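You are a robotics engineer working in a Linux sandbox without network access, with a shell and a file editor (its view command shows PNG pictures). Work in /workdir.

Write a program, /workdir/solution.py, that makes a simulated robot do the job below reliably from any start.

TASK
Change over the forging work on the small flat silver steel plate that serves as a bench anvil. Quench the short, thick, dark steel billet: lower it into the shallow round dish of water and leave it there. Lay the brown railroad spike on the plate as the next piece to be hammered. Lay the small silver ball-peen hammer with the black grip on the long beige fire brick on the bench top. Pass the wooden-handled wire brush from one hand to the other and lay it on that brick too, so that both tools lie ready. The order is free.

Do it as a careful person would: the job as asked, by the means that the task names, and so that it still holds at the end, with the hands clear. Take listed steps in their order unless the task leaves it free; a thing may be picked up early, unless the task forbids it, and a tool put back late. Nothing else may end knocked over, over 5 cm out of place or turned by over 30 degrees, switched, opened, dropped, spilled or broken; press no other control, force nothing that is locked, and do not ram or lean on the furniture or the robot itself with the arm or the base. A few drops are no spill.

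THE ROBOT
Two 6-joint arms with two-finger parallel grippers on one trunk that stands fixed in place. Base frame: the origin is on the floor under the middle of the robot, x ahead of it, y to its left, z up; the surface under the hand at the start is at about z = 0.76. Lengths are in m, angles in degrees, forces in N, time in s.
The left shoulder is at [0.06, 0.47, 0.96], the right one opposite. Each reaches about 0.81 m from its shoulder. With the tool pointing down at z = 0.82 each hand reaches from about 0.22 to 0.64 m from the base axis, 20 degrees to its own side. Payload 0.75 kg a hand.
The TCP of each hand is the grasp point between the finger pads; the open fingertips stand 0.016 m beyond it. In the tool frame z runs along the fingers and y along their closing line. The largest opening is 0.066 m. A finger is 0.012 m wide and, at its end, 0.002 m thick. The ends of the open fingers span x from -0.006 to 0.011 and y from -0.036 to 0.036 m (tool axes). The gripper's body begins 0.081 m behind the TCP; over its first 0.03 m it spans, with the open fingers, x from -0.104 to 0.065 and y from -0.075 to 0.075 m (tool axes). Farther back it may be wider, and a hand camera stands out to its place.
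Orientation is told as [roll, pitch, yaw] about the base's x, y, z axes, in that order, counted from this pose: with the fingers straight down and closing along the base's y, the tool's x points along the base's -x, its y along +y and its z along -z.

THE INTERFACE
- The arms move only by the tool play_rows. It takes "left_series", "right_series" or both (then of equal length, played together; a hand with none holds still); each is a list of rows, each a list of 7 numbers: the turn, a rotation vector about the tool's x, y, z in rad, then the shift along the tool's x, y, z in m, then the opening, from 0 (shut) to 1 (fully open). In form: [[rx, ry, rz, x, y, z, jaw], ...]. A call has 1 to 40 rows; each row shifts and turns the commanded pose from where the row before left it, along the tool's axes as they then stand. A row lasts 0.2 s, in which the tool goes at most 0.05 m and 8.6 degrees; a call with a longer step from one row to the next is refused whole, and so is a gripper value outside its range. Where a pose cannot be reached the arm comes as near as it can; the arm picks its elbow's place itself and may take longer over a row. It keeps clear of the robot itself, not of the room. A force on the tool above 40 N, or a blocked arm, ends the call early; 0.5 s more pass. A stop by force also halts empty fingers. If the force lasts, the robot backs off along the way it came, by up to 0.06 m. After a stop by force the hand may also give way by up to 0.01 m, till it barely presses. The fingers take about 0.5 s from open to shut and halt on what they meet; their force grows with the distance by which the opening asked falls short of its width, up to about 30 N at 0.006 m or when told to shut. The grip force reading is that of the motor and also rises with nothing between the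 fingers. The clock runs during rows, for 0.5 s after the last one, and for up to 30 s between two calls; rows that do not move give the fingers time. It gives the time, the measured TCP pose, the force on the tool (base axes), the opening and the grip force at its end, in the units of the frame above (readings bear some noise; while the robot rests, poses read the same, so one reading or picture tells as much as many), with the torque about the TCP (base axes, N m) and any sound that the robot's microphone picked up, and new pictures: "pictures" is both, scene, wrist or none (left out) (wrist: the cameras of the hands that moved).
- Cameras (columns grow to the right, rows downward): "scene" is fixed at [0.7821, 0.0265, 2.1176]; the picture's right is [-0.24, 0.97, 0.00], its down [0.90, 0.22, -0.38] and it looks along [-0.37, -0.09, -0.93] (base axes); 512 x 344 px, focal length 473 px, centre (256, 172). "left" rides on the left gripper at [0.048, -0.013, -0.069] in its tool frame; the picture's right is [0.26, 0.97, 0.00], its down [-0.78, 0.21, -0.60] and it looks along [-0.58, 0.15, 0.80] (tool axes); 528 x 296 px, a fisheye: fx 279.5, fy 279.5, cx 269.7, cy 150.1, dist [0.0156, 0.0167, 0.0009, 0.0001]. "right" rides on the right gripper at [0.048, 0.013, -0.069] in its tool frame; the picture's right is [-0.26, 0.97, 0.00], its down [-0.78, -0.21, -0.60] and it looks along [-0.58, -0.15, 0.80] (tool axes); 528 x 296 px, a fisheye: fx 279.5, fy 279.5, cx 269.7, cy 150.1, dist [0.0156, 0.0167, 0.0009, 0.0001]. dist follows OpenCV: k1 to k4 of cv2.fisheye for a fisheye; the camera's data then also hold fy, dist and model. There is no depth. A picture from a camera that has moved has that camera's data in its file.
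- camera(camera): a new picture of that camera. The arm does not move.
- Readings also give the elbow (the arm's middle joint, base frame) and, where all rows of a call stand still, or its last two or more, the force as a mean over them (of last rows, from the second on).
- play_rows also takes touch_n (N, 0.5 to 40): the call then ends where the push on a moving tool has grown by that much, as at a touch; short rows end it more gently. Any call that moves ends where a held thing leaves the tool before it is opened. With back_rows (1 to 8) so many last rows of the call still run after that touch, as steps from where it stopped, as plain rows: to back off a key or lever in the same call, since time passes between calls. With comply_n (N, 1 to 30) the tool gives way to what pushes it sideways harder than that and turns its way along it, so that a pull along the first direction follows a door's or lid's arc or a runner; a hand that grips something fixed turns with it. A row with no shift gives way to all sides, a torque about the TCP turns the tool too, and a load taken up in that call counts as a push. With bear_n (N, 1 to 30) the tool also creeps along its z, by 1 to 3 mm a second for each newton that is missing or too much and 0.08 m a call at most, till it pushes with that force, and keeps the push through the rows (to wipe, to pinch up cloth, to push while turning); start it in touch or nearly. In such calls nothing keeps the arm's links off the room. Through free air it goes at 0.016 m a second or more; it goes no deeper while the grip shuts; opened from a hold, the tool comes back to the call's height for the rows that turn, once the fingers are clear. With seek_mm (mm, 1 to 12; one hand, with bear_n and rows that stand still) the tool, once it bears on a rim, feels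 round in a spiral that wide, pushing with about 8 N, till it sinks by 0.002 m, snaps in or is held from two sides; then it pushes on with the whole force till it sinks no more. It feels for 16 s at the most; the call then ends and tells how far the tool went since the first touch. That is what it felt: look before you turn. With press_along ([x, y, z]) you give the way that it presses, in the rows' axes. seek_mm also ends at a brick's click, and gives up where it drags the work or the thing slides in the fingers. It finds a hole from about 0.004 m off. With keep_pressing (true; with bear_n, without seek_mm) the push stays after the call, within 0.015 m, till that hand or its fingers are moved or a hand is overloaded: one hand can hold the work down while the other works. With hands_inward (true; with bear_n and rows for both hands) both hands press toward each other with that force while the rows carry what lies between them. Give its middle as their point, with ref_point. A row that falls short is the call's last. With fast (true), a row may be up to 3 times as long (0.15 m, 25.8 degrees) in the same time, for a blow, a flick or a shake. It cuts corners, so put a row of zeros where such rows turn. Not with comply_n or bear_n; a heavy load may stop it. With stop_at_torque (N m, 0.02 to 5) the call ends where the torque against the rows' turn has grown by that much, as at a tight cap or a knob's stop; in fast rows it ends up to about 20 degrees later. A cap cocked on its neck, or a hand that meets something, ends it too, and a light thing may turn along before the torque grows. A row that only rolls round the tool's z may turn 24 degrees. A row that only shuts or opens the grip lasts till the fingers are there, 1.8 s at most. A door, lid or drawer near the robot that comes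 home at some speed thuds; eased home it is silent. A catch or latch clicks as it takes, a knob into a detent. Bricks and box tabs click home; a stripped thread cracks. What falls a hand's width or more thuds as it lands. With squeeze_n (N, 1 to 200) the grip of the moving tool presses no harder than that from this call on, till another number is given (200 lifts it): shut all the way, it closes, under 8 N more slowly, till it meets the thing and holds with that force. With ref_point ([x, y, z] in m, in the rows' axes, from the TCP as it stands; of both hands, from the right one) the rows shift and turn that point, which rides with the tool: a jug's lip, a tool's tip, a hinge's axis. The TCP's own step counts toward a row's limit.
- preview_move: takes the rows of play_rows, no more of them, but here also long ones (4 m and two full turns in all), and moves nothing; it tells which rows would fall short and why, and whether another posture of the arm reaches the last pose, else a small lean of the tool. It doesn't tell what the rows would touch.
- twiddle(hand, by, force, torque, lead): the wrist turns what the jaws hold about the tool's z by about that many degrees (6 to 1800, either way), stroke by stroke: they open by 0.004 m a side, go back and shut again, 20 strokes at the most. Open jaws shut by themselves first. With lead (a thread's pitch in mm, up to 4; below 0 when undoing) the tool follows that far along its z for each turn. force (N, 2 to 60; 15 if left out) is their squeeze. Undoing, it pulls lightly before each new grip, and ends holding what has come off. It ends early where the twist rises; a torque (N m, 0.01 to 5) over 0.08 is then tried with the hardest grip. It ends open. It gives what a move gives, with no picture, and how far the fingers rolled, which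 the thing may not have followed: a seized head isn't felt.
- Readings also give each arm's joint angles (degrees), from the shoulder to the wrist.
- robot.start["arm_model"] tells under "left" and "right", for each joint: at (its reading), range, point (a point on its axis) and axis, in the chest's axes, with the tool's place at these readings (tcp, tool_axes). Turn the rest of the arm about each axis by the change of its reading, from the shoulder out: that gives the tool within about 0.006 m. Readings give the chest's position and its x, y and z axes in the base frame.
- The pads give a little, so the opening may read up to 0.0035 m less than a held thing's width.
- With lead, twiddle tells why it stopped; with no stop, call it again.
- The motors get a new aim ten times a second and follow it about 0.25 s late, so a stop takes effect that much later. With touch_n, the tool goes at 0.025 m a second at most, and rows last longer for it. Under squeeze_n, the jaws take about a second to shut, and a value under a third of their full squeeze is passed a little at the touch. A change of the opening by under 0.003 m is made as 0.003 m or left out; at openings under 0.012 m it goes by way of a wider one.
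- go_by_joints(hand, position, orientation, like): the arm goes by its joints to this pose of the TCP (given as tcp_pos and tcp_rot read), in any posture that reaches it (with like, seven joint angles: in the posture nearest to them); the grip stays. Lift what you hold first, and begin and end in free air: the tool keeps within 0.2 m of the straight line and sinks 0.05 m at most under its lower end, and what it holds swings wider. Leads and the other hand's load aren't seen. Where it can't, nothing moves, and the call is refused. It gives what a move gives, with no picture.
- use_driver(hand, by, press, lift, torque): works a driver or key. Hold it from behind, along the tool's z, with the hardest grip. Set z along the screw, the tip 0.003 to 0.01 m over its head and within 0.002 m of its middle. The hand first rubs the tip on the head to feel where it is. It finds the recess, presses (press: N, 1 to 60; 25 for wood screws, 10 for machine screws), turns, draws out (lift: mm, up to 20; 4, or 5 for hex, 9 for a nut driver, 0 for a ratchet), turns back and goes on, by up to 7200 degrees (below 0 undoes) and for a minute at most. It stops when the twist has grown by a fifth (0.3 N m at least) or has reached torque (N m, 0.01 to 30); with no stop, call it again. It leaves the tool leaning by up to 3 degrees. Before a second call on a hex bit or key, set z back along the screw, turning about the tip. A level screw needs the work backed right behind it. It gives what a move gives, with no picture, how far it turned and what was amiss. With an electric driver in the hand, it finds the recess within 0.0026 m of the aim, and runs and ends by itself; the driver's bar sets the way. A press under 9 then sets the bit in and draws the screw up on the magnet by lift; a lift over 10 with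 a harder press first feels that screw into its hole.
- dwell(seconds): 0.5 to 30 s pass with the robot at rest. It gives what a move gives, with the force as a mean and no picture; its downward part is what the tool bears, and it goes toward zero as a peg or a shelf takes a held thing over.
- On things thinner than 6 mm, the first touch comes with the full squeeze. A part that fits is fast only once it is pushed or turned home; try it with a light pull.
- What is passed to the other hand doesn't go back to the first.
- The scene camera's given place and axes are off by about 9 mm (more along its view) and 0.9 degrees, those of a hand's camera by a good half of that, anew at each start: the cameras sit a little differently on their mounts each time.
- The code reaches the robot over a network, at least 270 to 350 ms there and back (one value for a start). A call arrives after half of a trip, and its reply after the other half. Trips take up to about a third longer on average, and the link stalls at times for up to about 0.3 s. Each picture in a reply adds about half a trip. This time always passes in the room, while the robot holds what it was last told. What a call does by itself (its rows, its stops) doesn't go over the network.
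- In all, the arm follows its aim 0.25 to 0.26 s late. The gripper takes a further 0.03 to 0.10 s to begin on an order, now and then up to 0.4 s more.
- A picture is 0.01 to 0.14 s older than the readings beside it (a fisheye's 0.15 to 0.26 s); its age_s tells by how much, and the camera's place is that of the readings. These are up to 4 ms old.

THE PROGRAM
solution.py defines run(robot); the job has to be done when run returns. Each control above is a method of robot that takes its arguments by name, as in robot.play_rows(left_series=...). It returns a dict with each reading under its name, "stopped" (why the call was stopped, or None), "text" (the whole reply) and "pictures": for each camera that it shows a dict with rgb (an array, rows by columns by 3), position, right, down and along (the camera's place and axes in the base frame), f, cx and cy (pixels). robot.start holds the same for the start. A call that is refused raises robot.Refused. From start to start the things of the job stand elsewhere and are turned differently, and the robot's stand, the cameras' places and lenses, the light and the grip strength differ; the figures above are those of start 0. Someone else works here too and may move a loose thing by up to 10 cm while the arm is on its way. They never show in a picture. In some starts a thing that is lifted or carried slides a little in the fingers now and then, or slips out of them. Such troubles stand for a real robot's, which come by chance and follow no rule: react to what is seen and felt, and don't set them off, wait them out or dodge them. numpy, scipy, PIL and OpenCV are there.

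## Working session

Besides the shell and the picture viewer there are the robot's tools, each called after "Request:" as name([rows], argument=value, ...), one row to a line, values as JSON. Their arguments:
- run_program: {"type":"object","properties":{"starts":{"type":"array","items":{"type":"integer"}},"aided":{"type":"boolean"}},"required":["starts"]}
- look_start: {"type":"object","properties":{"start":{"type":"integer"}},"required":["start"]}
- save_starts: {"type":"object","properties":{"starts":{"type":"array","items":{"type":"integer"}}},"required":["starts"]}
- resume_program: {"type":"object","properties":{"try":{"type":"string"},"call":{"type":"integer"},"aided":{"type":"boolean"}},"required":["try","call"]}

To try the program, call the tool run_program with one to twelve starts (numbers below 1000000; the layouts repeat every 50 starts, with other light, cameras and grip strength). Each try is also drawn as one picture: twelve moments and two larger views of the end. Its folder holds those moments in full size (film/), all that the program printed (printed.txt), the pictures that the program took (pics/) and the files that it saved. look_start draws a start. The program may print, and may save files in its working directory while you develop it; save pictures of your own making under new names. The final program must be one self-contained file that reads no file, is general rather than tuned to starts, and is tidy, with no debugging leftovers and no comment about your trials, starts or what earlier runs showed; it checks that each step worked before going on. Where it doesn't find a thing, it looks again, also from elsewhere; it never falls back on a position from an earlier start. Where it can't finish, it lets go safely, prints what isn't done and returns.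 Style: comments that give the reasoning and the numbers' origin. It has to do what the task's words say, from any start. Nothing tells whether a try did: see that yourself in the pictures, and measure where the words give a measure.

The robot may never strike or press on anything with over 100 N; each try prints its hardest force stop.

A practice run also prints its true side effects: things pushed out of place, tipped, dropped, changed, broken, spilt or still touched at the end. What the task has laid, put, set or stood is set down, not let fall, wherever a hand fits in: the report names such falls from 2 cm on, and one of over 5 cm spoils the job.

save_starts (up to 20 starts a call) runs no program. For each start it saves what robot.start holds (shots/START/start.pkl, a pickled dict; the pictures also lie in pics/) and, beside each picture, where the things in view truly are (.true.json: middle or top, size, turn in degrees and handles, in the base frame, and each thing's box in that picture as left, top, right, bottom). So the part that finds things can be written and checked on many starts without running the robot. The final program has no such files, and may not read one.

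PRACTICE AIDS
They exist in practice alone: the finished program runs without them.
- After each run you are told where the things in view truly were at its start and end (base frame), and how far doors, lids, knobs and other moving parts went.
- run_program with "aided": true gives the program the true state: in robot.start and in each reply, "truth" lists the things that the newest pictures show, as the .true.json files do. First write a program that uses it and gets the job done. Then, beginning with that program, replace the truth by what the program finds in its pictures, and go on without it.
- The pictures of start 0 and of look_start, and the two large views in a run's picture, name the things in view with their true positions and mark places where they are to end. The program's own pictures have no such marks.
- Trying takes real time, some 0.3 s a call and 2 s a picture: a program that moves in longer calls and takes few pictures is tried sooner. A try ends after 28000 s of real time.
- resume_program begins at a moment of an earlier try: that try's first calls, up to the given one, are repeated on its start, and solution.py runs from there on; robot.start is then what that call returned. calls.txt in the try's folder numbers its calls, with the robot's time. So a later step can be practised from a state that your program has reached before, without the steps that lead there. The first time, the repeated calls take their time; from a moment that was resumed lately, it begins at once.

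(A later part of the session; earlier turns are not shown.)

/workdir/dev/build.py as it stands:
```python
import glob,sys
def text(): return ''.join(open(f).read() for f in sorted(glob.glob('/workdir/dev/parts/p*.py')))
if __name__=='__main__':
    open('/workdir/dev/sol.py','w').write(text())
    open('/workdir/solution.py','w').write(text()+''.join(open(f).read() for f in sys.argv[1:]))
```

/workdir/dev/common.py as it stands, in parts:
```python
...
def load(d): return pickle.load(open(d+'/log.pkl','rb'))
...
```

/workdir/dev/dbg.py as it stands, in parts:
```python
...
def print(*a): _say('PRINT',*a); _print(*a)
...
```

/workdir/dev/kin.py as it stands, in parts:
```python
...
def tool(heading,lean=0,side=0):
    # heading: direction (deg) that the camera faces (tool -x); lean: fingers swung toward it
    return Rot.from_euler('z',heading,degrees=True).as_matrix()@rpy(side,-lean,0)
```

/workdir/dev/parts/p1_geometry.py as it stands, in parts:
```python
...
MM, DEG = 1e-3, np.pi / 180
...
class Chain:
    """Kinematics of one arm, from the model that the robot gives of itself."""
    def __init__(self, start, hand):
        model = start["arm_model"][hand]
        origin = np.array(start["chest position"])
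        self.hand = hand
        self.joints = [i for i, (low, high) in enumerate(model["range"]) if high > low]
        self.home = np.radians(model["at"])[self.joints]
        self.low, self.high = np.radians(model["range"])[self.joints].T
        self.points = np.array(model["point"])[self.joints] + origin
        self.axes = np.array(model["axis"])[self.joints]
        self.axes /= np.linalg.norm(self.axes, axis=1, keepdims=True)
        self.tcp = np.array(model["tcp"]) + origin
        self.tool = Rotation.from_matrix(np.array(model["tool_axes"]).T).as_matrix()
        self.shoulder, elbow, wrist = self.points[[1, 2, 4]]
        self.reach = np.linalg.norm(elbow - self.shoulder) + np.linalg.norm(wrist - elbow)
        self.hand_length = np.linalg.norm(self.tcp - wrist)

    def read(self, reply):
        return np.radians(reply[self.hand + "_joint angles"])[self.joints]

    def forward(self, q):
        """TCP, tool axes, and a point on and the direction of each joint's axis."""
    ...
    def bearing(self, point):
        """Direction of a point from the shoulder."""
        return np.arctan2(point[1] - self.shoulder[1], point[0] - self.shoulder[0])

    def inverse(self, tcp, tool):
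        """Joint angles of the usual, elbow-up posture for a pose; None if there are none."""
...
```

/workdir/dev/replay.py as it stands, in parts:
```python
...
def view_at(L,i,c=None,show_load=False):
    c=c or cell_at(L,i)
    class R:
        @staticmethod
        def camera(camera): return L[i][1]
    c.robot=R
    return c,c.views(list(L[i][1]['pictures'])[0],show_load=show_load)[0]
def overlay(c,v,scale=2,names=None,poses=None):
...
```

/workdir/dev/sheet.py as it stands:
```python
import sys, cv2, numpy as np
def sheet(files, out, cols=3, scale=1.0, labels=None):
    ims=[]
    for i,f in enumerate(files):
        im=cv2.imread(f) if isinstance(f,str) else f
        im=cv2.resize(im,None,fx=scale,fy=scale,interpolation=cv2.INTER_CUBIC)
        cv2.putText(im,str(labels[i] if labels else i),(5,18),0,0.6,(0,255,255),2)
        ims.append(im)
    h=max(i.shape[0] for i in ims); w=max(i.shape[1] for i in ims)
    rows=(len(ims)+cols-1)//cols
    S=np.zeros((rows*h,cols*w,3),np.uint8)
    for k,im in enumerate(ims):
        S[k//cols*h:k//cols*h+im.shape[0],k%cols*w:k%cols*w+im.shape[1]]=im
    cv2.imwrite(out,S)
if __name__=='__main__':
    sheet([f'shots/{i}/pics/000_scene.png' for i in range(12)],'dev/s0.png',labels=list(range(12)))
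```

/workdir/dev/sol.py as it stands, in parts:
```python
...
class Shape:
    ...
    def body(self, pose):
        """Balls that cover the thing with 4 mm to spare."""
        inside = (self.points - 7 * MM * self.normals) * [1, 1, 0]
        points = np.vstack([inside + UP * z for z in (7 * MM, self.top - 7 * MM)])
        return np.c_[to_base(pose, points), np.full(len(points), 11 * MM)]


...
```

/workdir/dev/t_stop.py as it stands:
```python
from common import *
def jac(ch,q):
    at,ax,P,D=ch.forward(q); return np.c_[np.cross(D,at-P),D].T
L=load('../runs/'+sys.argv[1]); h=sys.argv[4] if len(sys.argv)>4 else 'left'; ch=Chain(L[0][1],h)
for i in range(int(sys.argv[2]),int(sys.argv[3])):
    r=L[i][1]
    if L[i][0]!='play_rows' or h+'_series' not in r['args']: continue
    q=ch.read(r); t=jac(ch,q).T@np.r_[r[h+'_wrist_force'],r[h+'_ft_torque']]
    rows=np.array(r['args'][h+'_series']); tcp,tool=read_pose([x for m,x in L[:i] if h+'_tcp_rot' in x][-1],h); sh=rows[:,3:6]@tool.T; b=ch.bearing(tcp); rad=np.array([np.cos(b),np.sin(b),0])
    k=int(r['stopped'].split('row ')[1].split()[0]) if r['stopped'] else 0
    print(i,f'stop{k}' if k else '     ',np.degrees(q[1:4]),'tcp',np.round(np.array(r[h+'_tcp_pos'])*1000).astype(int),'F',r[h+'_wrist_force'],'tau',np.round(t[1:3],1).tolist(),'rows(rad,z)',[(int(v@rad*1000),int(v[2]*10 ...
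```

```bash
cd /workdir/dev && cut -c1-230 ../runs/013_start66/trace.txt | grep -v "held " | sed -n 1,140p
```

```text
  2 t7 > survey
  3 t0   search brick (scene) True shape0 [536 -322 760 -80 -0 0] last 0.59
  3 t0   search dish (scene) True shape0 [458 174 760 0 -0 0] last 0.74
  3 t0   search plate (scene) True shape0 [416 -82 760 90 -0 0] last 0.75
  3 t0   search hammer (scene) True shape0 [316 -394 760 90 0 0] last 0.21
  3 t0   search brush (scene) True shape0 [250 102 760 -90 0 0] last 0.09
  3 t0   search spike (scene) True shape0 [292 -173 760 37 0 0] last 0.16
  3 t0   search billet (scene) True shape0 [416 -80 768 -90 0 0] last 0.27
  3 t0 > transfer hammer
  3 t0   best_pick hammer (left,right) <100> -> (0.0191,right,[54 0 19 0 10 0],0.009)
 15 t0 > grasp right hammer [54 0 19 0 10 0]
 17 t47 > deliver right
 22 t0 > set_down right [528 -361 824 100 0 -0] brick
 27 t64   land 0.843 -> 0.00161
 30 t75 > survey
 31 t0 > transfer brush
 31 t0   best_pass left right -> (3.94,left,[5 0 37 0 35 0],0.009)
 43 t0 > grasp left brush [5 0 37 0 35 0]
 45 t105 > hand_over left right
 53 t0   check_load [5 0 36 0 35 0] [6 -2 35 -0 35 1]
 61 t138 > deliver right
 66 t0 > set_down right [575 -299 824 -86 0 0] brick
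 71 t159   land 0.86 -> -0.00101
 76 t173 > survey
 77 t0 > transfer billet
 77 t0   best_pick billet (left,right) <72> -> (5.09,left,[0 0 22 0 35 0],0.009)
 85 t0 > grasp left billet [0 0 22 0 35 0]
 88 t194 > deliver left
 90 t198 STOP stopped in row 3 (left hand): the force on the tool passed its limit at 40 N (the readings are from after the stop); the commanded pose is now the measured one
 91 t200 STOP stopped in row 6 (left hand): the force on the tool passed its limit at 40 N (the readings are from after the stop); the commanded pose is now the measured one
 92 t202 STOP stopped in row 5 (left hand): the force on the tool passed its limit at 40 N (the readings are from after the stop); the commanded pose is now the measured one
 93 t203 STOP stopped in row 4 (left hand): the force on the tool passed its limit at 40 N (the readings are from after the stop); the commanded pose is now the measured one
 94 t206 STOP stopped in row 5 (left hand): the force on the tool passed its limit at 40 N (the readings are from after the stop); the commanded pose is now the measured one
 95 t208 STOP stopped in row 3 (left hand): the force on the tool passed its limit at 40 N (the readings are from after the stop); the commanded pose is now the measured one
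 96 t209 STOP stopped in row 3 (left hand): the force on the tool passed its limit at 40 N (the readings are from after the stop); the commanded pose is now the measured one
 97 t210 STOP stopped in row 4 (left hand): the force on the tool passed its limit at 40 N (the readings are from after the stop); the commanded pose is now the measured one
 98 t212 STOP stopped in row 4 (left hand): the force on the tool passed its limit at 40 N (the readings are from after the stop); the commanded pose is now the measured one
 99 t214 STOP stopped in row 4 (left hand): the force on the tool passed its limit at 40 N (the readings are from after the stop); the commanded pose is now the measured one
100 t216 STOP stopped in row 6 (left hand): the force on the tool passed its limit at 40 N (the readings are from after the stop); the commanded pose is now the measured one
101 t218 STOP stopped in row 3 (left hand): the force on the tool passed its limit at 40 N (the readings are from after the stop); the commanded pose is now the measured one
102 t220 STOP stopped in row 5 (left hand): the force on the tool passed its limit at 40 N (the readings are from after the stop); the commanded pose is now the measured one
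103 t222 STOP stopped in row 4 (left hand): the force on the tool passed its limit at 40 N (the readings are from after the stop); the commanded pose is now the measured one
104 t224 STOP stopped in row 5 (left hand): the force on the tool passed its limit at 40 N (the readings are from after the stop); the commanded pose is now the measured one
105 t226 STOP stopped in row 3 (left hand): the force on the tool passed its limit at 40 N (the readings are from after the stop); the commanded pose is now the measured one
106 t227 STOP stopped in row 3 (left hand): the force on the tool passed its limit at 40 N (the readings are from after the stop); the commanded pose is now the measured one
107 t229 STOP stopped in row 4 (left hand): the force on the tool passed its limit at 40 N (the readings are from after the stop); the commanded pose is now the measured one
108 t232 > set_down left [320 -50 760 240 0 0] bench
114 t242   land 0.781 -> -6.22e-05
117 t251 > survey
118 t0 > transfer billet
118 t0   best_pick billet (left,right) <72> -> (0.629,left,[0 0 22 0 20 0],0.009)
120 t0   still billet (left) False found 0.17 rival 0.21 share 1.00 [323 -56 760 -119 0 -0] [346 9 760 156 0 0]
120 t0   search billet (left) True shape0 [345 8 760 -25 0 0] last 0.15
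120 t0   best_pick billet (left,right) <72> -> (0.00533,left,[0 0 21 0 10 0],0.009)
122 t0   still billet (left) False found 0.15 rival 0.23 share 1.00 [345 7 760 -25 0 0] [266 -86 760 -113 -0 0]
122 t0   search billet (left) False last 0.09
122 t0 PRINT Trouble: the billet isn't where it was.
123 t266 > survey
124 t0   search billet (scene) True shape0 [325 -57 760 60 0 0] last 0.26
124 t0 > transfer billet
124 t0   best_pick billet (left,right) <72> -> (0.639,left,[0 0 22 180 20 0],0.009)
126 t0   still billet (left) False found 0.20 rival 0.21 share 1.00 [323 -56 760 60 -0 -0] [345 10 760 -25 0 -0]
126 t0   search billet (left) True shape0 [345 10 760 -25 0 0] last 0.16
126 t0   best_pick billet (left,right) <72> -> (0.00682,left,[0 0 21 0 10 0],0.009)
128 t0   still billet (left) False found 0.21 rival 0.28 share 1.00 [345 9 760 -27 0 0] [267 -72 760 -115 -0 0]
128 t0   search billet (left) False last 0.10
128 t0 PRINT Trouble: the billet isn't where it was.
129 t282 > survey
130 t0   search billet (scene) True shape0 [325 -57 760 60 0 0] last 0.26
130 t0 > transfer billet
130 t0   best_pick billet (left,right) <72> -> (0.611,left,[0 0 22 180 20 0],0.009)
132 t0   still billet (left) False found 0.19 rival 0.20 share 1.00 [323 -56 760 60 -0 -0] [335 -95 760 -22 0 -0]
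132 t0   search billet (left) True shape0 [345 8 760 -25 0 0] last 0.16
132 t0   best_pick billet (left,right) <72> -> (0.00537,left,[0 0 21 0 10 0],0.009)
134 t0   still billet (left) False found 0.15 rival 0.21 share 1.00 [345 8 760 -25 0 0] [271 -75 760 -110 -0 0]
134 t0   search billet (left) False last 0.09
134 t0 PRINT Trouble: the billet isn't where it was.
135 t298 > survey
136 t0   search billet (scene) True shape0 [325 -57 760 60 0 0] last 0.26
136 t0 > transfer billet
136 t0   best_pick billet (left,right) <72> -> (0.615,left,[0 0 22 180 20 0],0.009)
138 t0   still billet (left) False found 0.17 rival 0.19 share 1.00 [323 -56 760 60 0 -0] [288 -110 760 58 0 -0]
138 t0   search billet (left) False last 0.13
138 t0 PRINT Trouble: the billet isn't where it was.
139 t309 > survey
140 t0   search billet (scene) True shape0 [325 -57 760 60 0 0] last 0.26
140 t0 > transfer billet
140 t0   best_pick billet (left,right) <72> -> (0.612,left,[0 0 22 180 20 0],0.009)
142 t0   still billet (left) False found 0.20 rival 0.21 share 1.00 [323 -56 760 60 0 -0] [334 -94 760 -20 0 -0]
142 t0   search billet (left) True shape0 [345 8 760 -25 0 0] last 0.15
142 t0   best_pick billet (left,right) <72> -> (0.00538,left,[0 0 21 0 10 0],0.009)
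144 t0   still billet (left) False found 0.14 rival 0.26 share 1.00 [345 8 760 -25 0 0] [269 -74 760 -110 -0 0]
144 t0   search billet (left) False last 0.09
144 t0 PRINT Trouble: the billet isn't where it was.
145 t325 > survey
146 t0   search billet (scene) True shape0 [325 -57 760 60 0 0] last 0.27
146 t0 > transfer billet
146 t0   best_pick billet (left,right) <72> -> (0.604,left,[0 0 22 180 20 0],0.009)
148 t0   still billet (left) False found 0.19 rival 0.22 share 1.00 [323 -56 760 60 -0 -0] [334 -94 760 -22 0 -0]
148 t0   search billet (left) False last 0.15
148 t0 PRINT Trouble: the billet isn't where it was.
149 t337 > survey
150 t0   search billet (scene) True shape0 [325 -57 760 60 0 0] last 0.26
150 t0 > transfer spike
150 t0   best_pick spike (left,right) <150> -> (0.18,right,[10 0 19 0 10 0],0.009)
158 t0 > grasp right spike [10 0 19 0 10 0]
161 t356 > deliver right
166 t0 > set_down right [422 -88 768 90 -0 -0] plate
171 t373   land 0.788 -> 0.000187
174 t382 > survey
175 t0 PRINT Not done: the billet isn't seen to lie on the dish.
175 t0 cpu 45 wall 620 MB 247
```

```bash
cd /workdir/dev && cat show.py replay.py common.py; python3 show.py 013_start66 2 1.5 120 122 126 138
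```

```text
import sys,pickle,cv2; sys.path.insert(0,'/workdir/dev')
from sheet import sheet
L=pickle.load(open(sys.argv[1]+'/log.pkl','rb'))
ims=[];lab=[]
for a in sys.argv[4:]:
    i=int(a.rstrip('lrs')); P=L[i][1]['pictures']
    for c,p in P.items():
        if a[-1].isdigit() or c[0]==a[-1]: ims.append(p['rgb'][...,::-1].copy()); lab.append(f'{i}{c[0]}')
sheet(ims,'/workdir/dev/a.png',cols=int(sys.argv[2]),scale=float(sys.argv[3]),labels=lab)
from common import *
def cell_at(L,i):
    """A Cell whose map state is that logged at picture call i."""
    class R: start=L[0][1]
    c=Cell(R); c.unused_cameras=set(); c.expected=set(SHAPES)
    r={}
    for m,q in L[:i+1]: r={**r,**q}
    x,shapes,loads=L[i][1]['state']
    c.map.x=x.copy(); c.map.shapes={n:SHAPES[n][int(v[5:])] for n,v in shapes.items()}
    c.reply=r
    for a in c.arms:
        l=loads[a.hand]
        if l: a.load=Load(l[0],SHAPES[l[0]][0],l[1])
    return c
def view_at(L,i,c=None,show_load=False):
    c=c or cell_at(L,i)
    class R:
        @staticmethod
        def camera(camera): return L[i][1]
    c.robot=R
    return c,c.views(list(L[i][1]['pictures'])[0],show_load=show_load)[0]
def overlay(c,v,scale=2,names=None,poses=None):
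    im=v.picture['rgb'][...,::-1].copy(); im=cv2.resize(im,None,fx=scale,fy=scale,interpolation=cv2.INTER_CUBIC)
    m=cv2.resize(v.clear,None,fx=scale,fy=scale)<.5; im[m]=im[m]//4*3+[60,0,0]
    items=[(s,c.map[n],(0,255,0)) for n,s in c.map.shapes.items() if not names or n in names]+(poses or [])
    for s,p,col in items:
        for q in v.project(to_base(p,s.points[::2]),v.position,v.axes):
            if np.isfinite(q).all() and abs(q).max()<3000: cv2.circle(im,(int((q[0]+.5)*scale),int((q[1]+.5)*scale)),1,col,-1)
    return im
import sys; sys.path.insert(0,'/workdir/dev')
import build; open('/workdir/dev/sol.py','w').write(build.text())
from sol import *
import pickle,glob,time
from truth import truth,start
from sheet import sheet
np.set_printoptions(legacy="1.25",precision=1,suppress=True,linewidth=220)
NAMES={'brick':'large fire brick','dish':'flux dish','plate':'steel plate','billet':'steel billet','brush':'wire brush','spike':'railroad spike','hammer':'ball-peen hammer'}
def tpose(T,n):
    if isinstance(T,list): T={t['name']:t for t in T}
    t=T.get(NAMES[n])
    if t is None: return None
    a=np.radians(t['yaw']); p=np.array(t['centre'][:2]); v=np.array([-np.sin(a),np.cos(a)])
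    if n=='spike': p=p-0.0073*v
    if n=='hammer': p=p+0.0125*v; a+=np.pi
    return pose_at(*p,t['foot_top_z'][0] if n!='hammer' else t['centre'][2]-.01,a)
def load(d): return pickle.load(open(d+'/log.pkl','rb'))
def draw(view,fit):
    im=view.picture['rgb'][...,::-1].copy(); im=cv2.resize(im,None,fx=2,fy=2,interpolation=cv2.INTER_CUBIC)
    m=cv2.resize(view.clear,None,fx=2,fy=2)<.5; im[m]=im[m]//2+[40,0,0]
    P=fit.edges(fit.y[None])[0][0]
    for p,vo,vi in zip(P,fit.votes,fit.visible):
        if vi: cv2.circle(im,(int(p[0]*2+1),int(p[1]*2+1)),1,(0,255,0) if vo>.3 else (0,0,255),-1)
    return imTraceback (most recent call last):
  File "/workdir/dev/show.py", line 3, in <module>
    L=pickle.load(open(sys.argv[1]+'/log.pkl','rb'))
                  ~~~~^^^^^^^^^^^^^^^^^^^^^^^^^^^^^
FileNotFoundError: [Errno 2] No such file or directory: '013_start66/log.pkl'
```

View /workdir/dev/a.png

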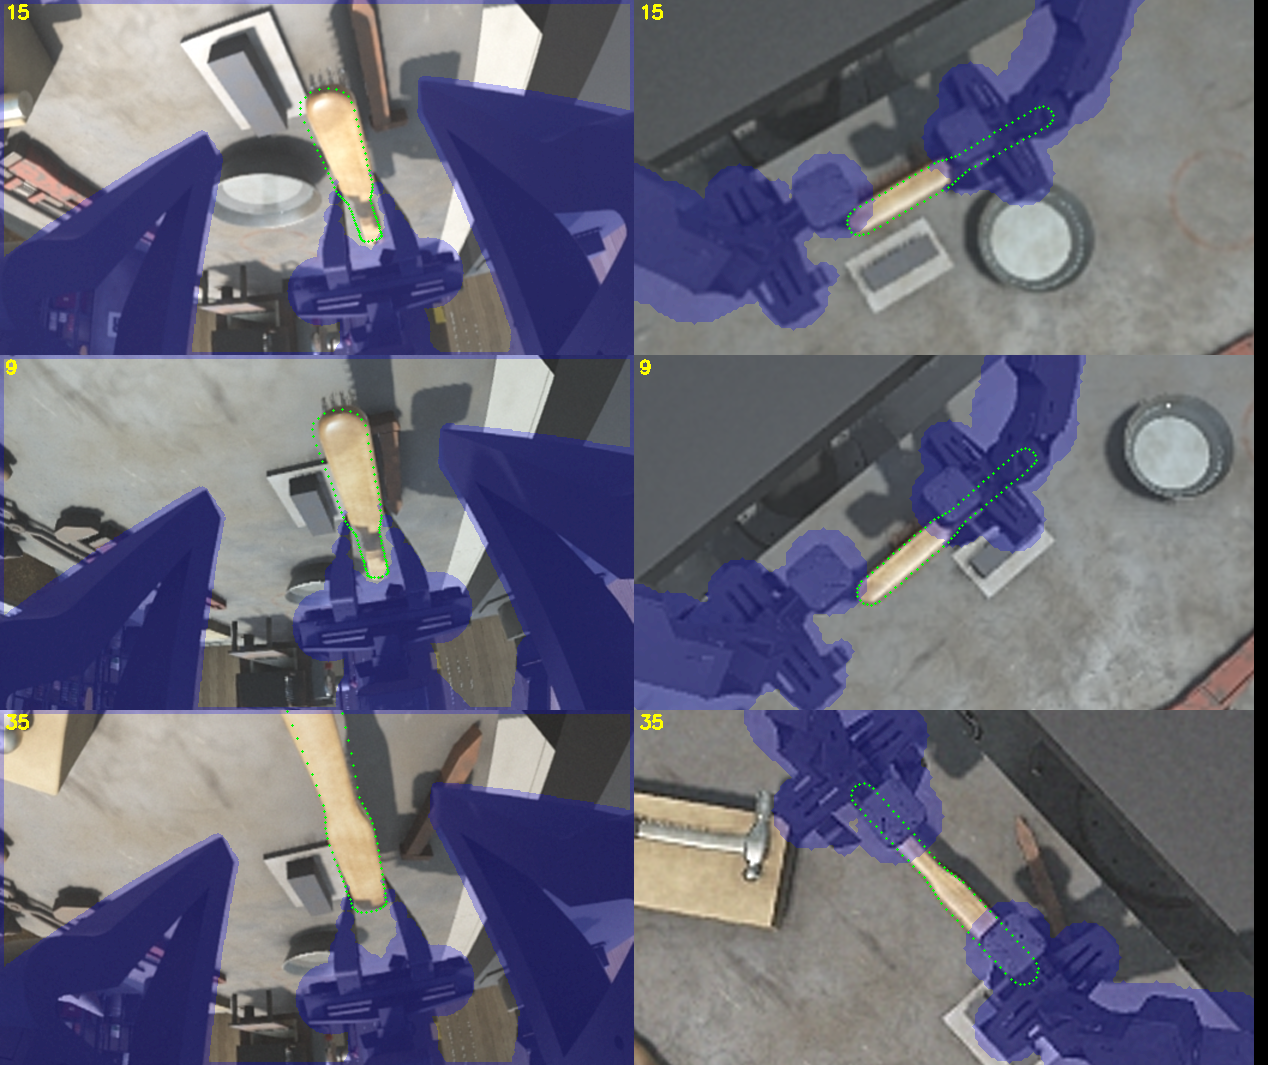

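```bash
cd /workdir/dev && cat > t_a.py <<'E'
from replay import *
L=load('../runs/013_start66'); ims=[]
for i in (120,122,126,124):
    c,v=view_at(L,i); ims.append(overlay(c,v,1.5))
sheet(ims,'a.png',cols=2,scale=1,labels=['120','122','126','124'])
E
python3 t_a.py
```

```text
(no output)
```

View /workdir/dev/a.png

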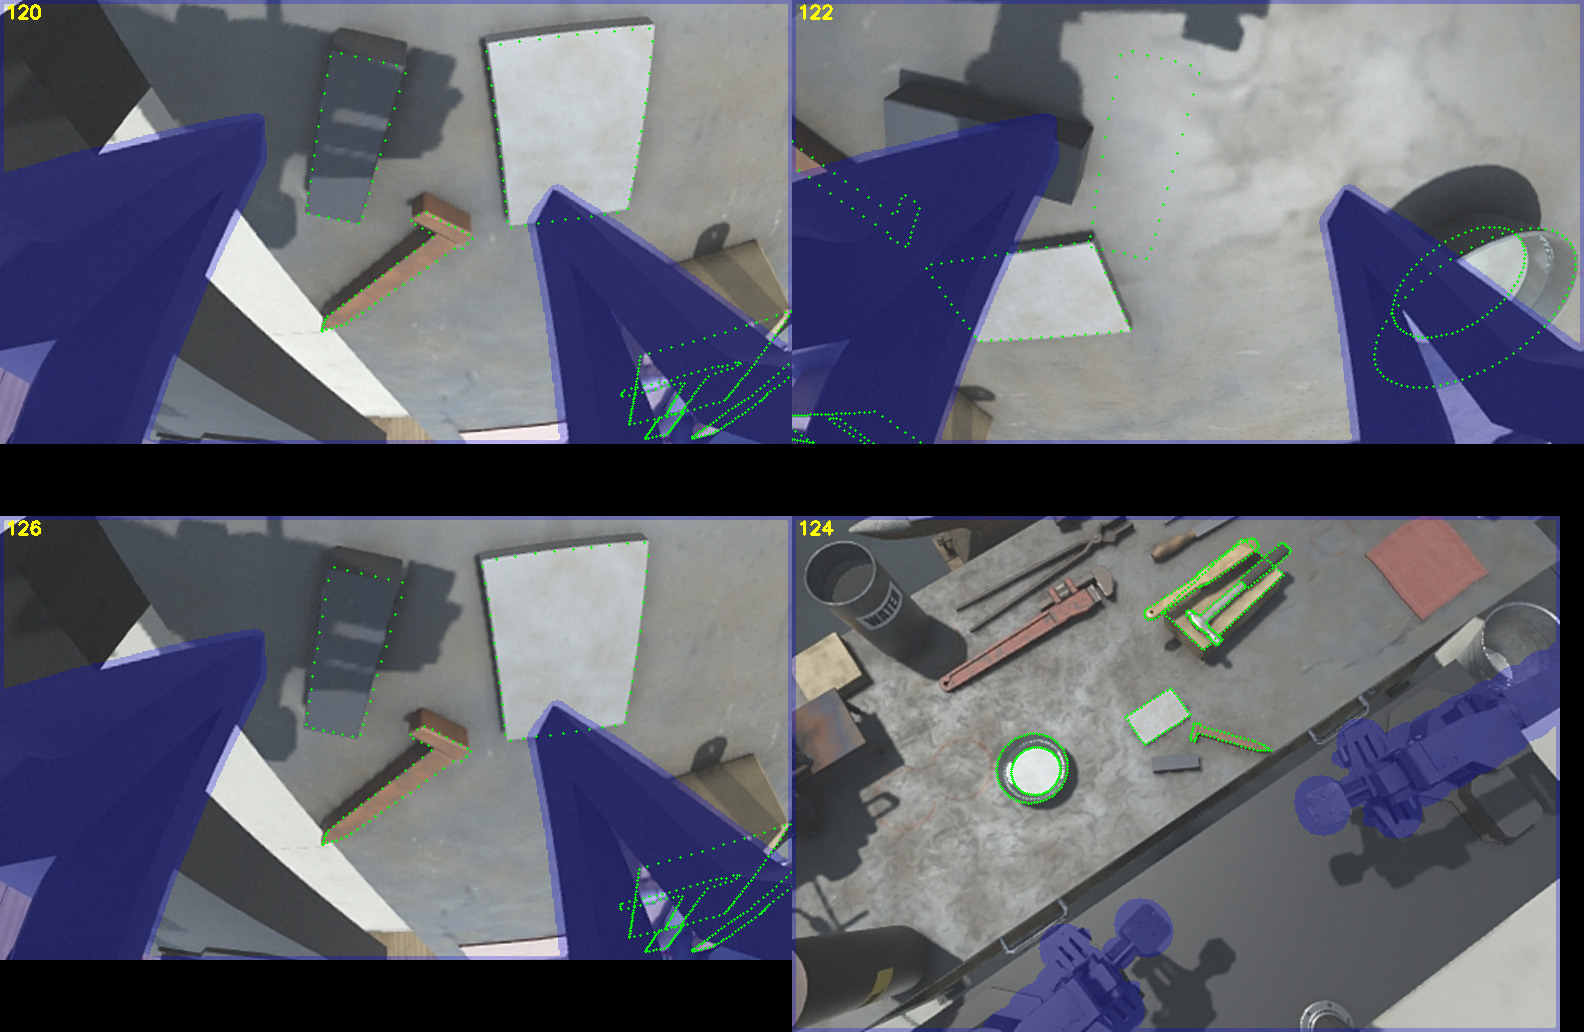

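```bash
cd /workdir && tail -n 45 solution.py | cut -c1-220; ls runs | tail -5; cat runs/014_start52/printed.txt | cut -c1-220; sed -n 85,92p runs/013_start66/calls.txt | cut -c1-200; cd dev; python3 t_stop.py 013_start66 86 110
```

```text
import numpy as np
def show(tag,r):
    print(tag,r['t'],r['left_tcp_pos'],r['left_tcp_rot'],r['left_joint angles'],r['left_wrist_force'],r['left_grip_width'],r['stopped'])
def run(robot):
    r=robot.start; show('start',r); p=np.array(r['left_tcp_pos']); rot=r['left_tcp_rot']
    for tag,q in (('up',p+[0,0,.06]),('up2',p+[0,0,.075]),('up3',p+[0,0,.09]),('in',p+[-.06,.09,.09]),('back',p+[0,0,.09]),('in2',p+[-.02,.03,.09]),('in3',p+[-.0,.2,.09])):
        try:
            r=robot.go_by_joints(hand='left',position=q.tolist(),orientation=rot,like=r['left_joint angles']); show(tag+str(np.round(q,3)),r)
        except robot.Refused as e: print(tag,'refused',e)
    print(r['text'])
013_start71
013_start75
013_start80
013_start87
014_start52
start 191.8 [0.4248, -0.0279, 0.792] [0.4, -29.6, -91.0] [47.6, 51.7, 0.0, 64.7, 28.4, 44.6, -60.4] [4.5, -2.2, 6.2] 0.0279 None
up[ 0.425 -0.028  0.852] 193.1 [0.4159, -0.0178, 0.8035] [-3.1, -25.9, -89.5] [47.6, 50.3, 0.0, 63.9, 25.3, 50.8, -56.2] [0.5, -0.3, -12.8] 0.0279 None
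up2[ 0.425 -0.028  0.867] 194.1 [0.4164, -0.0186, 0.8191] [-3.1, -26.0, -89.5] [47.6, 49.0, 0.0, 63.2, 24.6, 52.7, -55.2] [-0.2, -0.3, -13.5] 0.0279 None
up3[ 0.425 -0.028  0.882] 195.2 [0.4167, -0.0191, 0.8334] [-3.1, -25.9, -89.6] [47.6, 48.0, 0.0, 62.3, 24.0, 54.5, -54.2] [0.2, -0.3, -13.9] 0.0279 None
in[0.365 0.062 0.882] 196.9 [0.3596, 0.0669, 0.8513] [-2.5, -26.6, -89.9] [45.5, 27.6, 0.0, 96.5, 30.7, 42.3, -65.6] [14.0, -14.3, -10.3] 0.0279 None
back[ 0.425 -0.028  0.882] 198.6 [0.4223, -0.0218, 0.8657] [-0.9, -28.3, -90.4] [47.4, 44.8, 0.0, 62.5, 24.3, 54.4, -54.5] [-16.6, 19.0, -2.5] 0.0279 None
in2[0.405 0.002 0.882] 200.2 [0.3971, 0.0105, 0.8171] [-4.6, -24.3, -89.3] [47.0, 43.6, 0.0, 73.7, 25.8, 50.4, -57.8] [-13.1, 14.4, -3.6] 0.0279 stopped (left hand): the force on the tool passed its limit at 40 N (the re
in3[0.425 0.172 0.882] 201.7 [0.4193, 0.1752, 0.8557] [-2.8, -27.6, -90.0] [28.7, 24.4, 0.0, 101.6, 35.1, 48.4, -84.5] [17.2, -9.5, -10.0] 0.0279 None
t: 201.7
left_tcp_pos: [0.4193, 0.1752, 0.8557]
left_tcp_rot: [-2.8, -27.6, -90.0]
left_wrist_force: [17.2, -9.5, -10.0]
left_ft_torque: [0.14, 0.31, -0.24]
left_grip_width: 0.0279
left_grasp_force: 21.0
left_joint angles: [28.7, 24.4, 0.0, 101.6, 35.1, 48.4, -84.5]
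left_elbow: [0.2161, 0.3839, 1.2088]
right_tcp_pos: [0.0895, -0.2255, 1.0162]
right_tcp_rot: [0.4, 0.8, 77.0]
right_wrist_force: [-0.9, -2.3, -1.8]
right_ft_torque: [0.27, -0.09, -0.02]
right_grip_width: 0.066
right_grasp_force: 0.0
right_joint angles: [82.7, -20.1, 0.0, 119.1, 0.5, 81.9, 5.6]
right_elbow: [0.0538, -0.5169, 1.262]
chest position: [-0.0001, 0.0001, 0.9598]
chest axes: [[1.0, 0.0, -0.0001], [0.0, 1.0, 0.0], [0.0001, 0.0, 1.0]]
stops so far: 1, the hardest at 40 N
85 188.8 s camera
86 191.2 s play_rows
87 192.6 s play_rows
88 194.2 s play_rows
89 196.8 s play_rows
90 198.2 s play_rows
91 200.2 s play_rows
92 201.8 s play_rows
86       [58.7 51.9 30. ] tcp [417 -81 793] F [-5.8, 7.9, 4.5] tau [-1.0, 1.3] rows(rad,z) [(0, -4), (0, -4), (0, -4), (0, -4), (0, -4)] 7
87       [59.4 51.9 30.2] tcp [416 -81 786] F [-13.2, 17.7, 4.7] tau [0.5, 4.1] rows(rad,z) [(0, -6), (0, 0), (0, 0)] 3
88       [59.5 51.8 30.2] tcp [416 -81 786] F [-12.0, 15.9, 4.9] tau [0.3, 3.7] rows(rad,z) [(0, 0), (0, 0), (0, 0)] 3
89       [58.6 51.1 27.4] tcp [408 -70 791] F [5.9, -7.5, -18.7] tau [10.1, 3.7] rows(rad,z) [(0, 10), (0, 10), (0, 10), (0, 10), (0, 10)] 8
90 stop3 [58.6 49.9 26.5] tcp [412 -72 798] F [6.1, -6.6, -1.0] tau [-0.6, -1.8] rows(rad,z) [(9, 27), (10, 27), (0, 0), (0, 0)] 4
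91 stop6 [58.6 49.6 26.4] tcp [413 -73 800] F [-0.2, -0.4, -1.1] tau [0.4, 0.0] rows(rad,z) [(7, 29), (8, 29), (3, 9), (3, 9), (3, 9)] 8
92 stop5 [58.6 48.  25.1] tcp [411 -71 805] F [6.6, -8.0, -1.2] tau [-0.7, -2.1] rows(rad,z) [(6, 39), (7, 39), (3, 5), (3, 6), (3, 6)] 7
93 stop4 [58.6 46.7 24. ] tcp [410 -68 809] F [-8.0, 9.2, -1.6] tau [2.6, 3.4] rows(rad,z) [(6, 39), (7, 39), (4, 3), (4, 3), (4, 4)] 7
94 stop5 [58.6 44.4 23. ] tcp [410 -69 819] F [-4.9, 6.3, -0.3] tau [1.4, 2.2] rows(rad,z) [(6, 39), (7, 39), (4, 1), (4, 1), (4, 1)] 8
95 stop3 [58.5 47.5 23.6] tcp [401 -64 803] F [-18.5, 23.0, -1.2] tau [5.1, 7.9] rows(rad,z) [(2, 25), (3, 24), (-8, 0), (-7, 1), (-7, 1)] 10
96 stop3 [58.4 49.4 24. ] tcp [395 -60 794] F [-18.4, 21.0, -2.1] tau [5.7, 8.0] rows(rad,z) [(2, 26), (4, 25), (-6, 2), (-6, 3), (-6, 3)] 10
97 stop4 [58.4 48.6 23.2] tcp [391 -57 796] F [-18.1, 20.9, -2.9] tau [6.0, 8.2] rows(rad,z) [(6, 39), (7, 39), (-6, 0), (-6, 0), (-5, 0)] 11
98 stop4 [58.4 47.9 22.5] tcp [388 -52 799] F [-17.0, 20.9, -2.8] tau [5.7, 7.8] rows(rad,z) [(6, 39), (8, 39), (-5, 0), (-5, 0), (-5, 0)] 11
99 stop4 [58.4 47.5 21.6] tcp [383 -47 799] F [-17.8, 20.1, -3.8] tau [6.4, 8.1] rows(rad,z) [(6, 39), (7, 39), (-4, -1), (-4, -1), (-4, 0)] 11
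100 stop6 [58.4 44.1 20.6] tcp [384 -46 815] F [-9.3, 11.0, -2.9] tau [3.6, 4.3] rows(rad,z) [(6, 28), (7, 28), (0, 8), (0, 8), (0, 0)] 6
101 stop3 [58.3 45.2 20.4] tcp [383 -45 810] F [-6.9, 8.5, -2.0] tau [2.5, 3.1] rows(rad,z) [(5, 28), (7, 28), (0, 0), (0, 0)] 4
102 stop5 [58.3 43.5 19.9] tcp [383 -44 818] F [-6.6, 8.1, -3.4] tau [3.4, 3.5] rows(rad,z) [(6, 39), (8, 39), (0, -8), (0, -8), (0, 0)] 6
103 stop4 [58.4 40.8 19.3] tcp [383 -43 831] F [-13.9, 17.5, -3.6] tau [4.8, 6.2] rows(rad,z) [(6, 39), (7, 39), (0, -8), (0, -8), (0, -8)] 7
104 stop5 [58.5 37.2 18.6] tcp [385 -44 848] F [-13.3, 16.5, -4.1] tau [4.7, 5.8] rows(rad,z) [(6, 39), (7, 39), (0, -9), (0, -9), (0, -9)] 8
105 stop3 [58.3 41.4 19.1] tcp [380 -40 828] F [-15.7, 19.1, -5.2] tau [6.2, 7.3] rows(rad,z) [(9, 44), (-3, -3), (-3, -3), (-3, -2), (-3, -2)] 10
106 stop3 [58.2 42.7 19.8] tcp [378 -43 823] F [-11.5, 14.1, -4.2] tau [5.1, 5.8] rows(rad,z) [(10, 47), (-2, -1), (-2, 0), (-2, 0), (-1, 0)] 10
107 stop4 [58.2 39.3 19.1] tcp [380 -44 840] F [-20.4, 25.5, -4.5] tau [6.4, 8.6] rows(rad,z) [(6, 39), (7, 39), (-3, -5), (-3, -4), (-3, -4)] 11
108       [44.4 68.5 37.5] tcp [324 -54 852] F [17.3, -23.3, -9.5] tau [2.6, -4.8] rows(rad,z) [(6, 39), (7, 39), (-3, -6), (-3, -6), (-3, -5)] 12
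109       [44.3 69.8 38.9] tcp [325 -57 848] F [6.5, -8.8, -1.2] tau [-0.3, -2.5] rows(rad,z) [(0, -8), (0, -8), (0, -8), (0, 0), (0, 0)] 5
```

```bash
cd /workdir/dev && cat > mkexp.py <<'E'
"""mkexp.py RUN body.py : solution.py = geometry + the arm model of that run + an experiment."""
import sys,pickle
L=pickle.load(open('../runs/'+sys.argv[1]+'/log.pkl','rb')); s=L[0][1]
import json
m={'arm_model':json.loads(json.dumps(s['arm_model'],default=lambda a:a.tolist())),'chest position':list(map(float,s['chest position']))}
head=open('parts/p1_geometry.py').read()+'\nMODEL='+repr(m)+'''
np.set_printoptions(legacy="1.25",precision=1,suppress=True,linewidth=220)
class X:
    def __init__(s,robot,h='left'):
        s.robot,s.h,s.ch,s.r=robot,h,Chain(MODEL,h),robot.start; s.sync(); s.show('start')
    def sync(s): s.q=s.ch.read(s.r); s.cmd=s.ch.forward(s.q)[:2]
    def show(s,tag):
        r,h=s.r,s.h; q=s.ch.read(r); at,ax,P,D=s.ch.forward(q); J=np.c_[np.cross(D,at-P),D].T
        F=np.array(r[h+'_wrist_force']); t=J.T@np.r_[F,r[h+'_ft_torque']]
        print(tag,r['t'],'q',np.degrees(q[1:3]),'err',np.degrees((q-s.q)[1:3]),'z',round(at[2]*1000),'|F|',round(np.linalg.norm(F)),'tau',t[1:3],(r['stopped'] or '')[:18])
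    def joints(s,tag,steps,wait=2,**k):
        """steps: list of (shoulder, elbow) changes in degrees, one row each; the tool keeps its axes."""
        rows=[]; tcp,tool=s.cmd
        for a,b in steps:
            q=s.q.copy(); q[1]+=a*DEG; q[2]+=b*DEG
            w=s.ch.forward(q)[2][4]; p=w+s.ch.hand_length*tool[:,2]+ (tcp-s.ch.forward(s.q)[2][4]-s.ch.hand_length*tool[:,2])
            rows.append([0,0,0,*((p-tcp)@tool).tolist(),0]); tcp=p; s.q=s.ch.inverse(tcp,tool)
        s.cmd=tcp,tool; s.go(tag,rows,wait,**k)
    def shift(s,tag,steps,wait=2,**k):
        rows=[]; tcp,tool=s.cmd; b=s.ch.bearing(tcp)
        for rad,z in steps:
            d=np.array([rad*np.cos(b),rad*np.sin(b),z])*MM; rows.append([0,0,0,*(d@tool).tolist(),0]); tcp=tcp+d
        s.cmd=tcp,tool; s.q=s.ch.inverse(tcp,tool); s.go(tag,rows,wait,**k)
    def go(s,tag,rows,wait,**k):
        s.r=s.robot.play_rows(**{s.h+'_series':rows+[[0]*7]*wait},**k); s.show(tag)
        if s.r['stopped']: s.sync()
'''
open('/workdir/solution.py','w').write(head+open(sys.argv[2]).read())
E
cat > e1.py <<'E'
def run(robot):
    x=X(robot)
    for i in range(14):
        x.shift('up10',[(0,10)],wait=3)
    for i in range(6):
        x.shift('down10',[(0,-10)],wait=3)
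    for i in range(8):
        x.joints('elbow+1.5',[(0,1.5)],wait=3)
E
python3 mkexp.py 013_start66 e1.py
```

```text
(no output)
```

Request:
resume_program(try="013_start66", call=88)

```text
start 66: the program ran to its end; ended at 240 s after 28 calls; force stops 1, the hardest at 40 N; side effects: billet is still touched; plate is still touched; picture: runs/015_start66/film.png
truly, at the start (base frame, m): steel billet middle [0.42, -0.08, 0.779], turned -90.0 degrees; flux dish middle [0.46, 0.179, 0.781], turned 164.0 degrees; railroad spike middle [0.292, -0.168, 0.768], turned 39.0 degrees; steel plate middle [0.42, -0.08, 0.764], turned -90.0 degrees; ball-peen hammer middle [0.31, -0.394, 0.77], turned -90.0 degrees; large fire brick middle [0.544, -0.322, 0.792], turned -79.0 degrees; wire brush middle [0.249, 0.102, 0.78], turned -89.0 degrees; pipe wrench middle [0.728, 0.065, 0.773], turned -90.0 degrees
truly, at the end (base frame, m): steel billet middle [0.409, -0.072, 0.779], turned -90.0 degrees; flux dish middle [0.46, 0.179, 0.781], turned 164.0 degrees; railroad spike middle [0.292, -0.168, 0.768], turned 39.0 degrees; steel plate middle [0.42, -0.08, 0.764], turned -90.0 degrees; ball-peen hammer middle [0.519, -0.355, 0.833], turned -81.0 degrees; large fire brick middle [0.544, -0.322, 0.792], turned -79.0 degrees; wire brush middle [0.577, -0.293, 0.844], turned -87.0 degrees; pipe wrench middle [0.728, 0.065, 0.773], turned -90.0 degrees; wrench jaw middle [0.738, -0.118, 0.777], slid to -0.0 (shut -0.012, open 0.03); wrench nut middle [0.753, -0.065, 0.777], turned to -0.0 degrees (shut -1080.0, open 2700.0); right bench drawer middle [0.378, -0.42, 0.644], slid to 0.0 (shut 0.0, open 0.33); box jaw tongs middle [0.821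, -0.067, 0.77], turned -90.0 degrees; box jaw tongs rein middle [0.831, -0.09, 0.768], turned to -0.1 degrees (shut -7.0, open 28.0); hand file middle [0.715, -0.428, 0.769], turned -91.0 degrees
truly, parts that move: right bench drawer slides from 0 (shut) to 330 (open) mm: 0 at the start, 0 to 0 on the way, 0 at the end; wrench jaw slides from -12 (shut) to 30 (open) mm: -0 at the start, -0 to -0 on the way, -0 at the end; wrench nut turns from -1080 (shut) to 2700 (open) degrees: -0 at the start, -0 to -0 on the way, -0 at the end; box jaw tongs rein turns from -7 (shut) to 28 (open) degrees: -0.1 at the start, -0.1 to -0.1 on the way, -0.1 at the end; left bench drawer slides from 0 (shut) to 330 (open) mm: 0 at the start, 0 to 0 on the way, 0 at the end
start 194.2 q [59.5 51.8] err [0. 0.] z 786 |F| 20 tau [0.3 3.6] 
up10 195.9 q [59.4 51.8] err [ 0.9 -0. ] z 787 |F| 7 tau [ 0.2 -1.3] 
up10 197.6 q [59.3 51.8] err [1.8 0. ] z 786 |F| 17 tau [ 1.1 -2.4] 
up10 199.2 q [59.1 51.8] err [2.5 0.2] z 787 |F| 20 tau [ 3.  -1.6] 
up10 200.8 q [58.8 51.8] err [3.1 0.5] z 788 |F| 15 tau [6.  1.6] 
up10 202.4 q [58.6 51.7] err [3.7 0.7] z 790 |F| 22 tau [7.8 1.4] 
up10 204.1 q [58.6 51.5] err [4.5 1. ] z 789 |F| 25 tau [10.   2.6] 
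up10 205.8 q [58.5 50.2] err [5.1 0.2] z 796 |F| 24 tau [10.8  3.6] 
up10 207.4 q [58.5 49.7] err [5.8 0.4] z 798 |F| 30 tau [11.1  2.4] 
up10 209.0 q [58.4 48.7] err [6.3 0.2] z 803 |F| 39 tau [11.   0.7] 
up10 210.2 q [58.4 48.3] err [6.8 0.7] z 805 |F| 5 tau [0.8 1.4] stopped in row 2 (
up10 211.9 q [58.4 48.3] err [0.9 0.3] z 804 |F| 6 tau [3.6 2.1] 
up10 213.5 q [58.3 48.3] err [1.6 0.6] z 804 |F| 13 tau [3.9 0.3] 
up10 215.2 q [58.3 48.3] err [2.3 1.1] z 803 |F| 16 tau [6.5 1.8] 
up10 216.8 q [58.2 48.1] err [2.9 1.5] z 804 |F| 16 tau [9.2 4.4] 
down10 218.5 q [58.1 48.1] err [2.1 0.9] z 806 |F| 13 tau [5.4 1.6] 
down10 220.1 q [58.1 48.1] err [1.4 0.4] z 807 |F| 14 tau [ 2.5 -0.7] 
down10 221.8 q [58.1 48.1] err [0.6 0.1] z 808 |F| 5 tau [1.4 0.2] 
down10 223.4 q [58.4 48.1] err [ 0.  -0.2] z 805 |F| 15 tau [2.3 4.1] 
down10 225.0 q [59.2 48.1] err [-0.1 -0.4] z 797 |F| 2 tau [0.  0.5] 
down10 226.6 q [60. 48.] err [-0.3 -0.5] z 790 |F| 21 tau [1.1 4.3] 
elbow+1.5 228.3 q [60.  48.9] err [-0.3 -1.1] z 787 |F| 17 tau [-6.2 -6.1] 
elbow+1.5 230.0 q [59.5 50.2] err [-0.8 -1.3] z 787 |F| 21 tau [-8.7 -8.2] 
elbow+1.5 231.6 q [58.9 51.6] err [-1.4 -1.4] z 787 |F| 23 tau [-10.6  -9.2] 
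elbow+1.5 233.2 q [58.4 53. ] err [-1.9 -1.5] z 786 |F| 24 tau [-12.3 -10.2] 
elbow+1.5 234.8 q [58.1 53.9] err [-2.2 -2.1] z 786 |F| 25 tau [-14.7 -11.2] 
elbow+1.5 236.4 q [57.5 55.5] err [-2.8 -2. ] z 785 |F| 29 tau [-15.9 -12.9] 
elbow+1.5 238.0 q [56.9 57. ] err [-3.4 -2. ] z 786 |F| 33 tau [-18.3 -15. ] 
elbow+1.5 239.7 q [56.6 58. ] err [-3.7 -2.5] z 785 |F| 36 tau [-19.9 -16.2]
```

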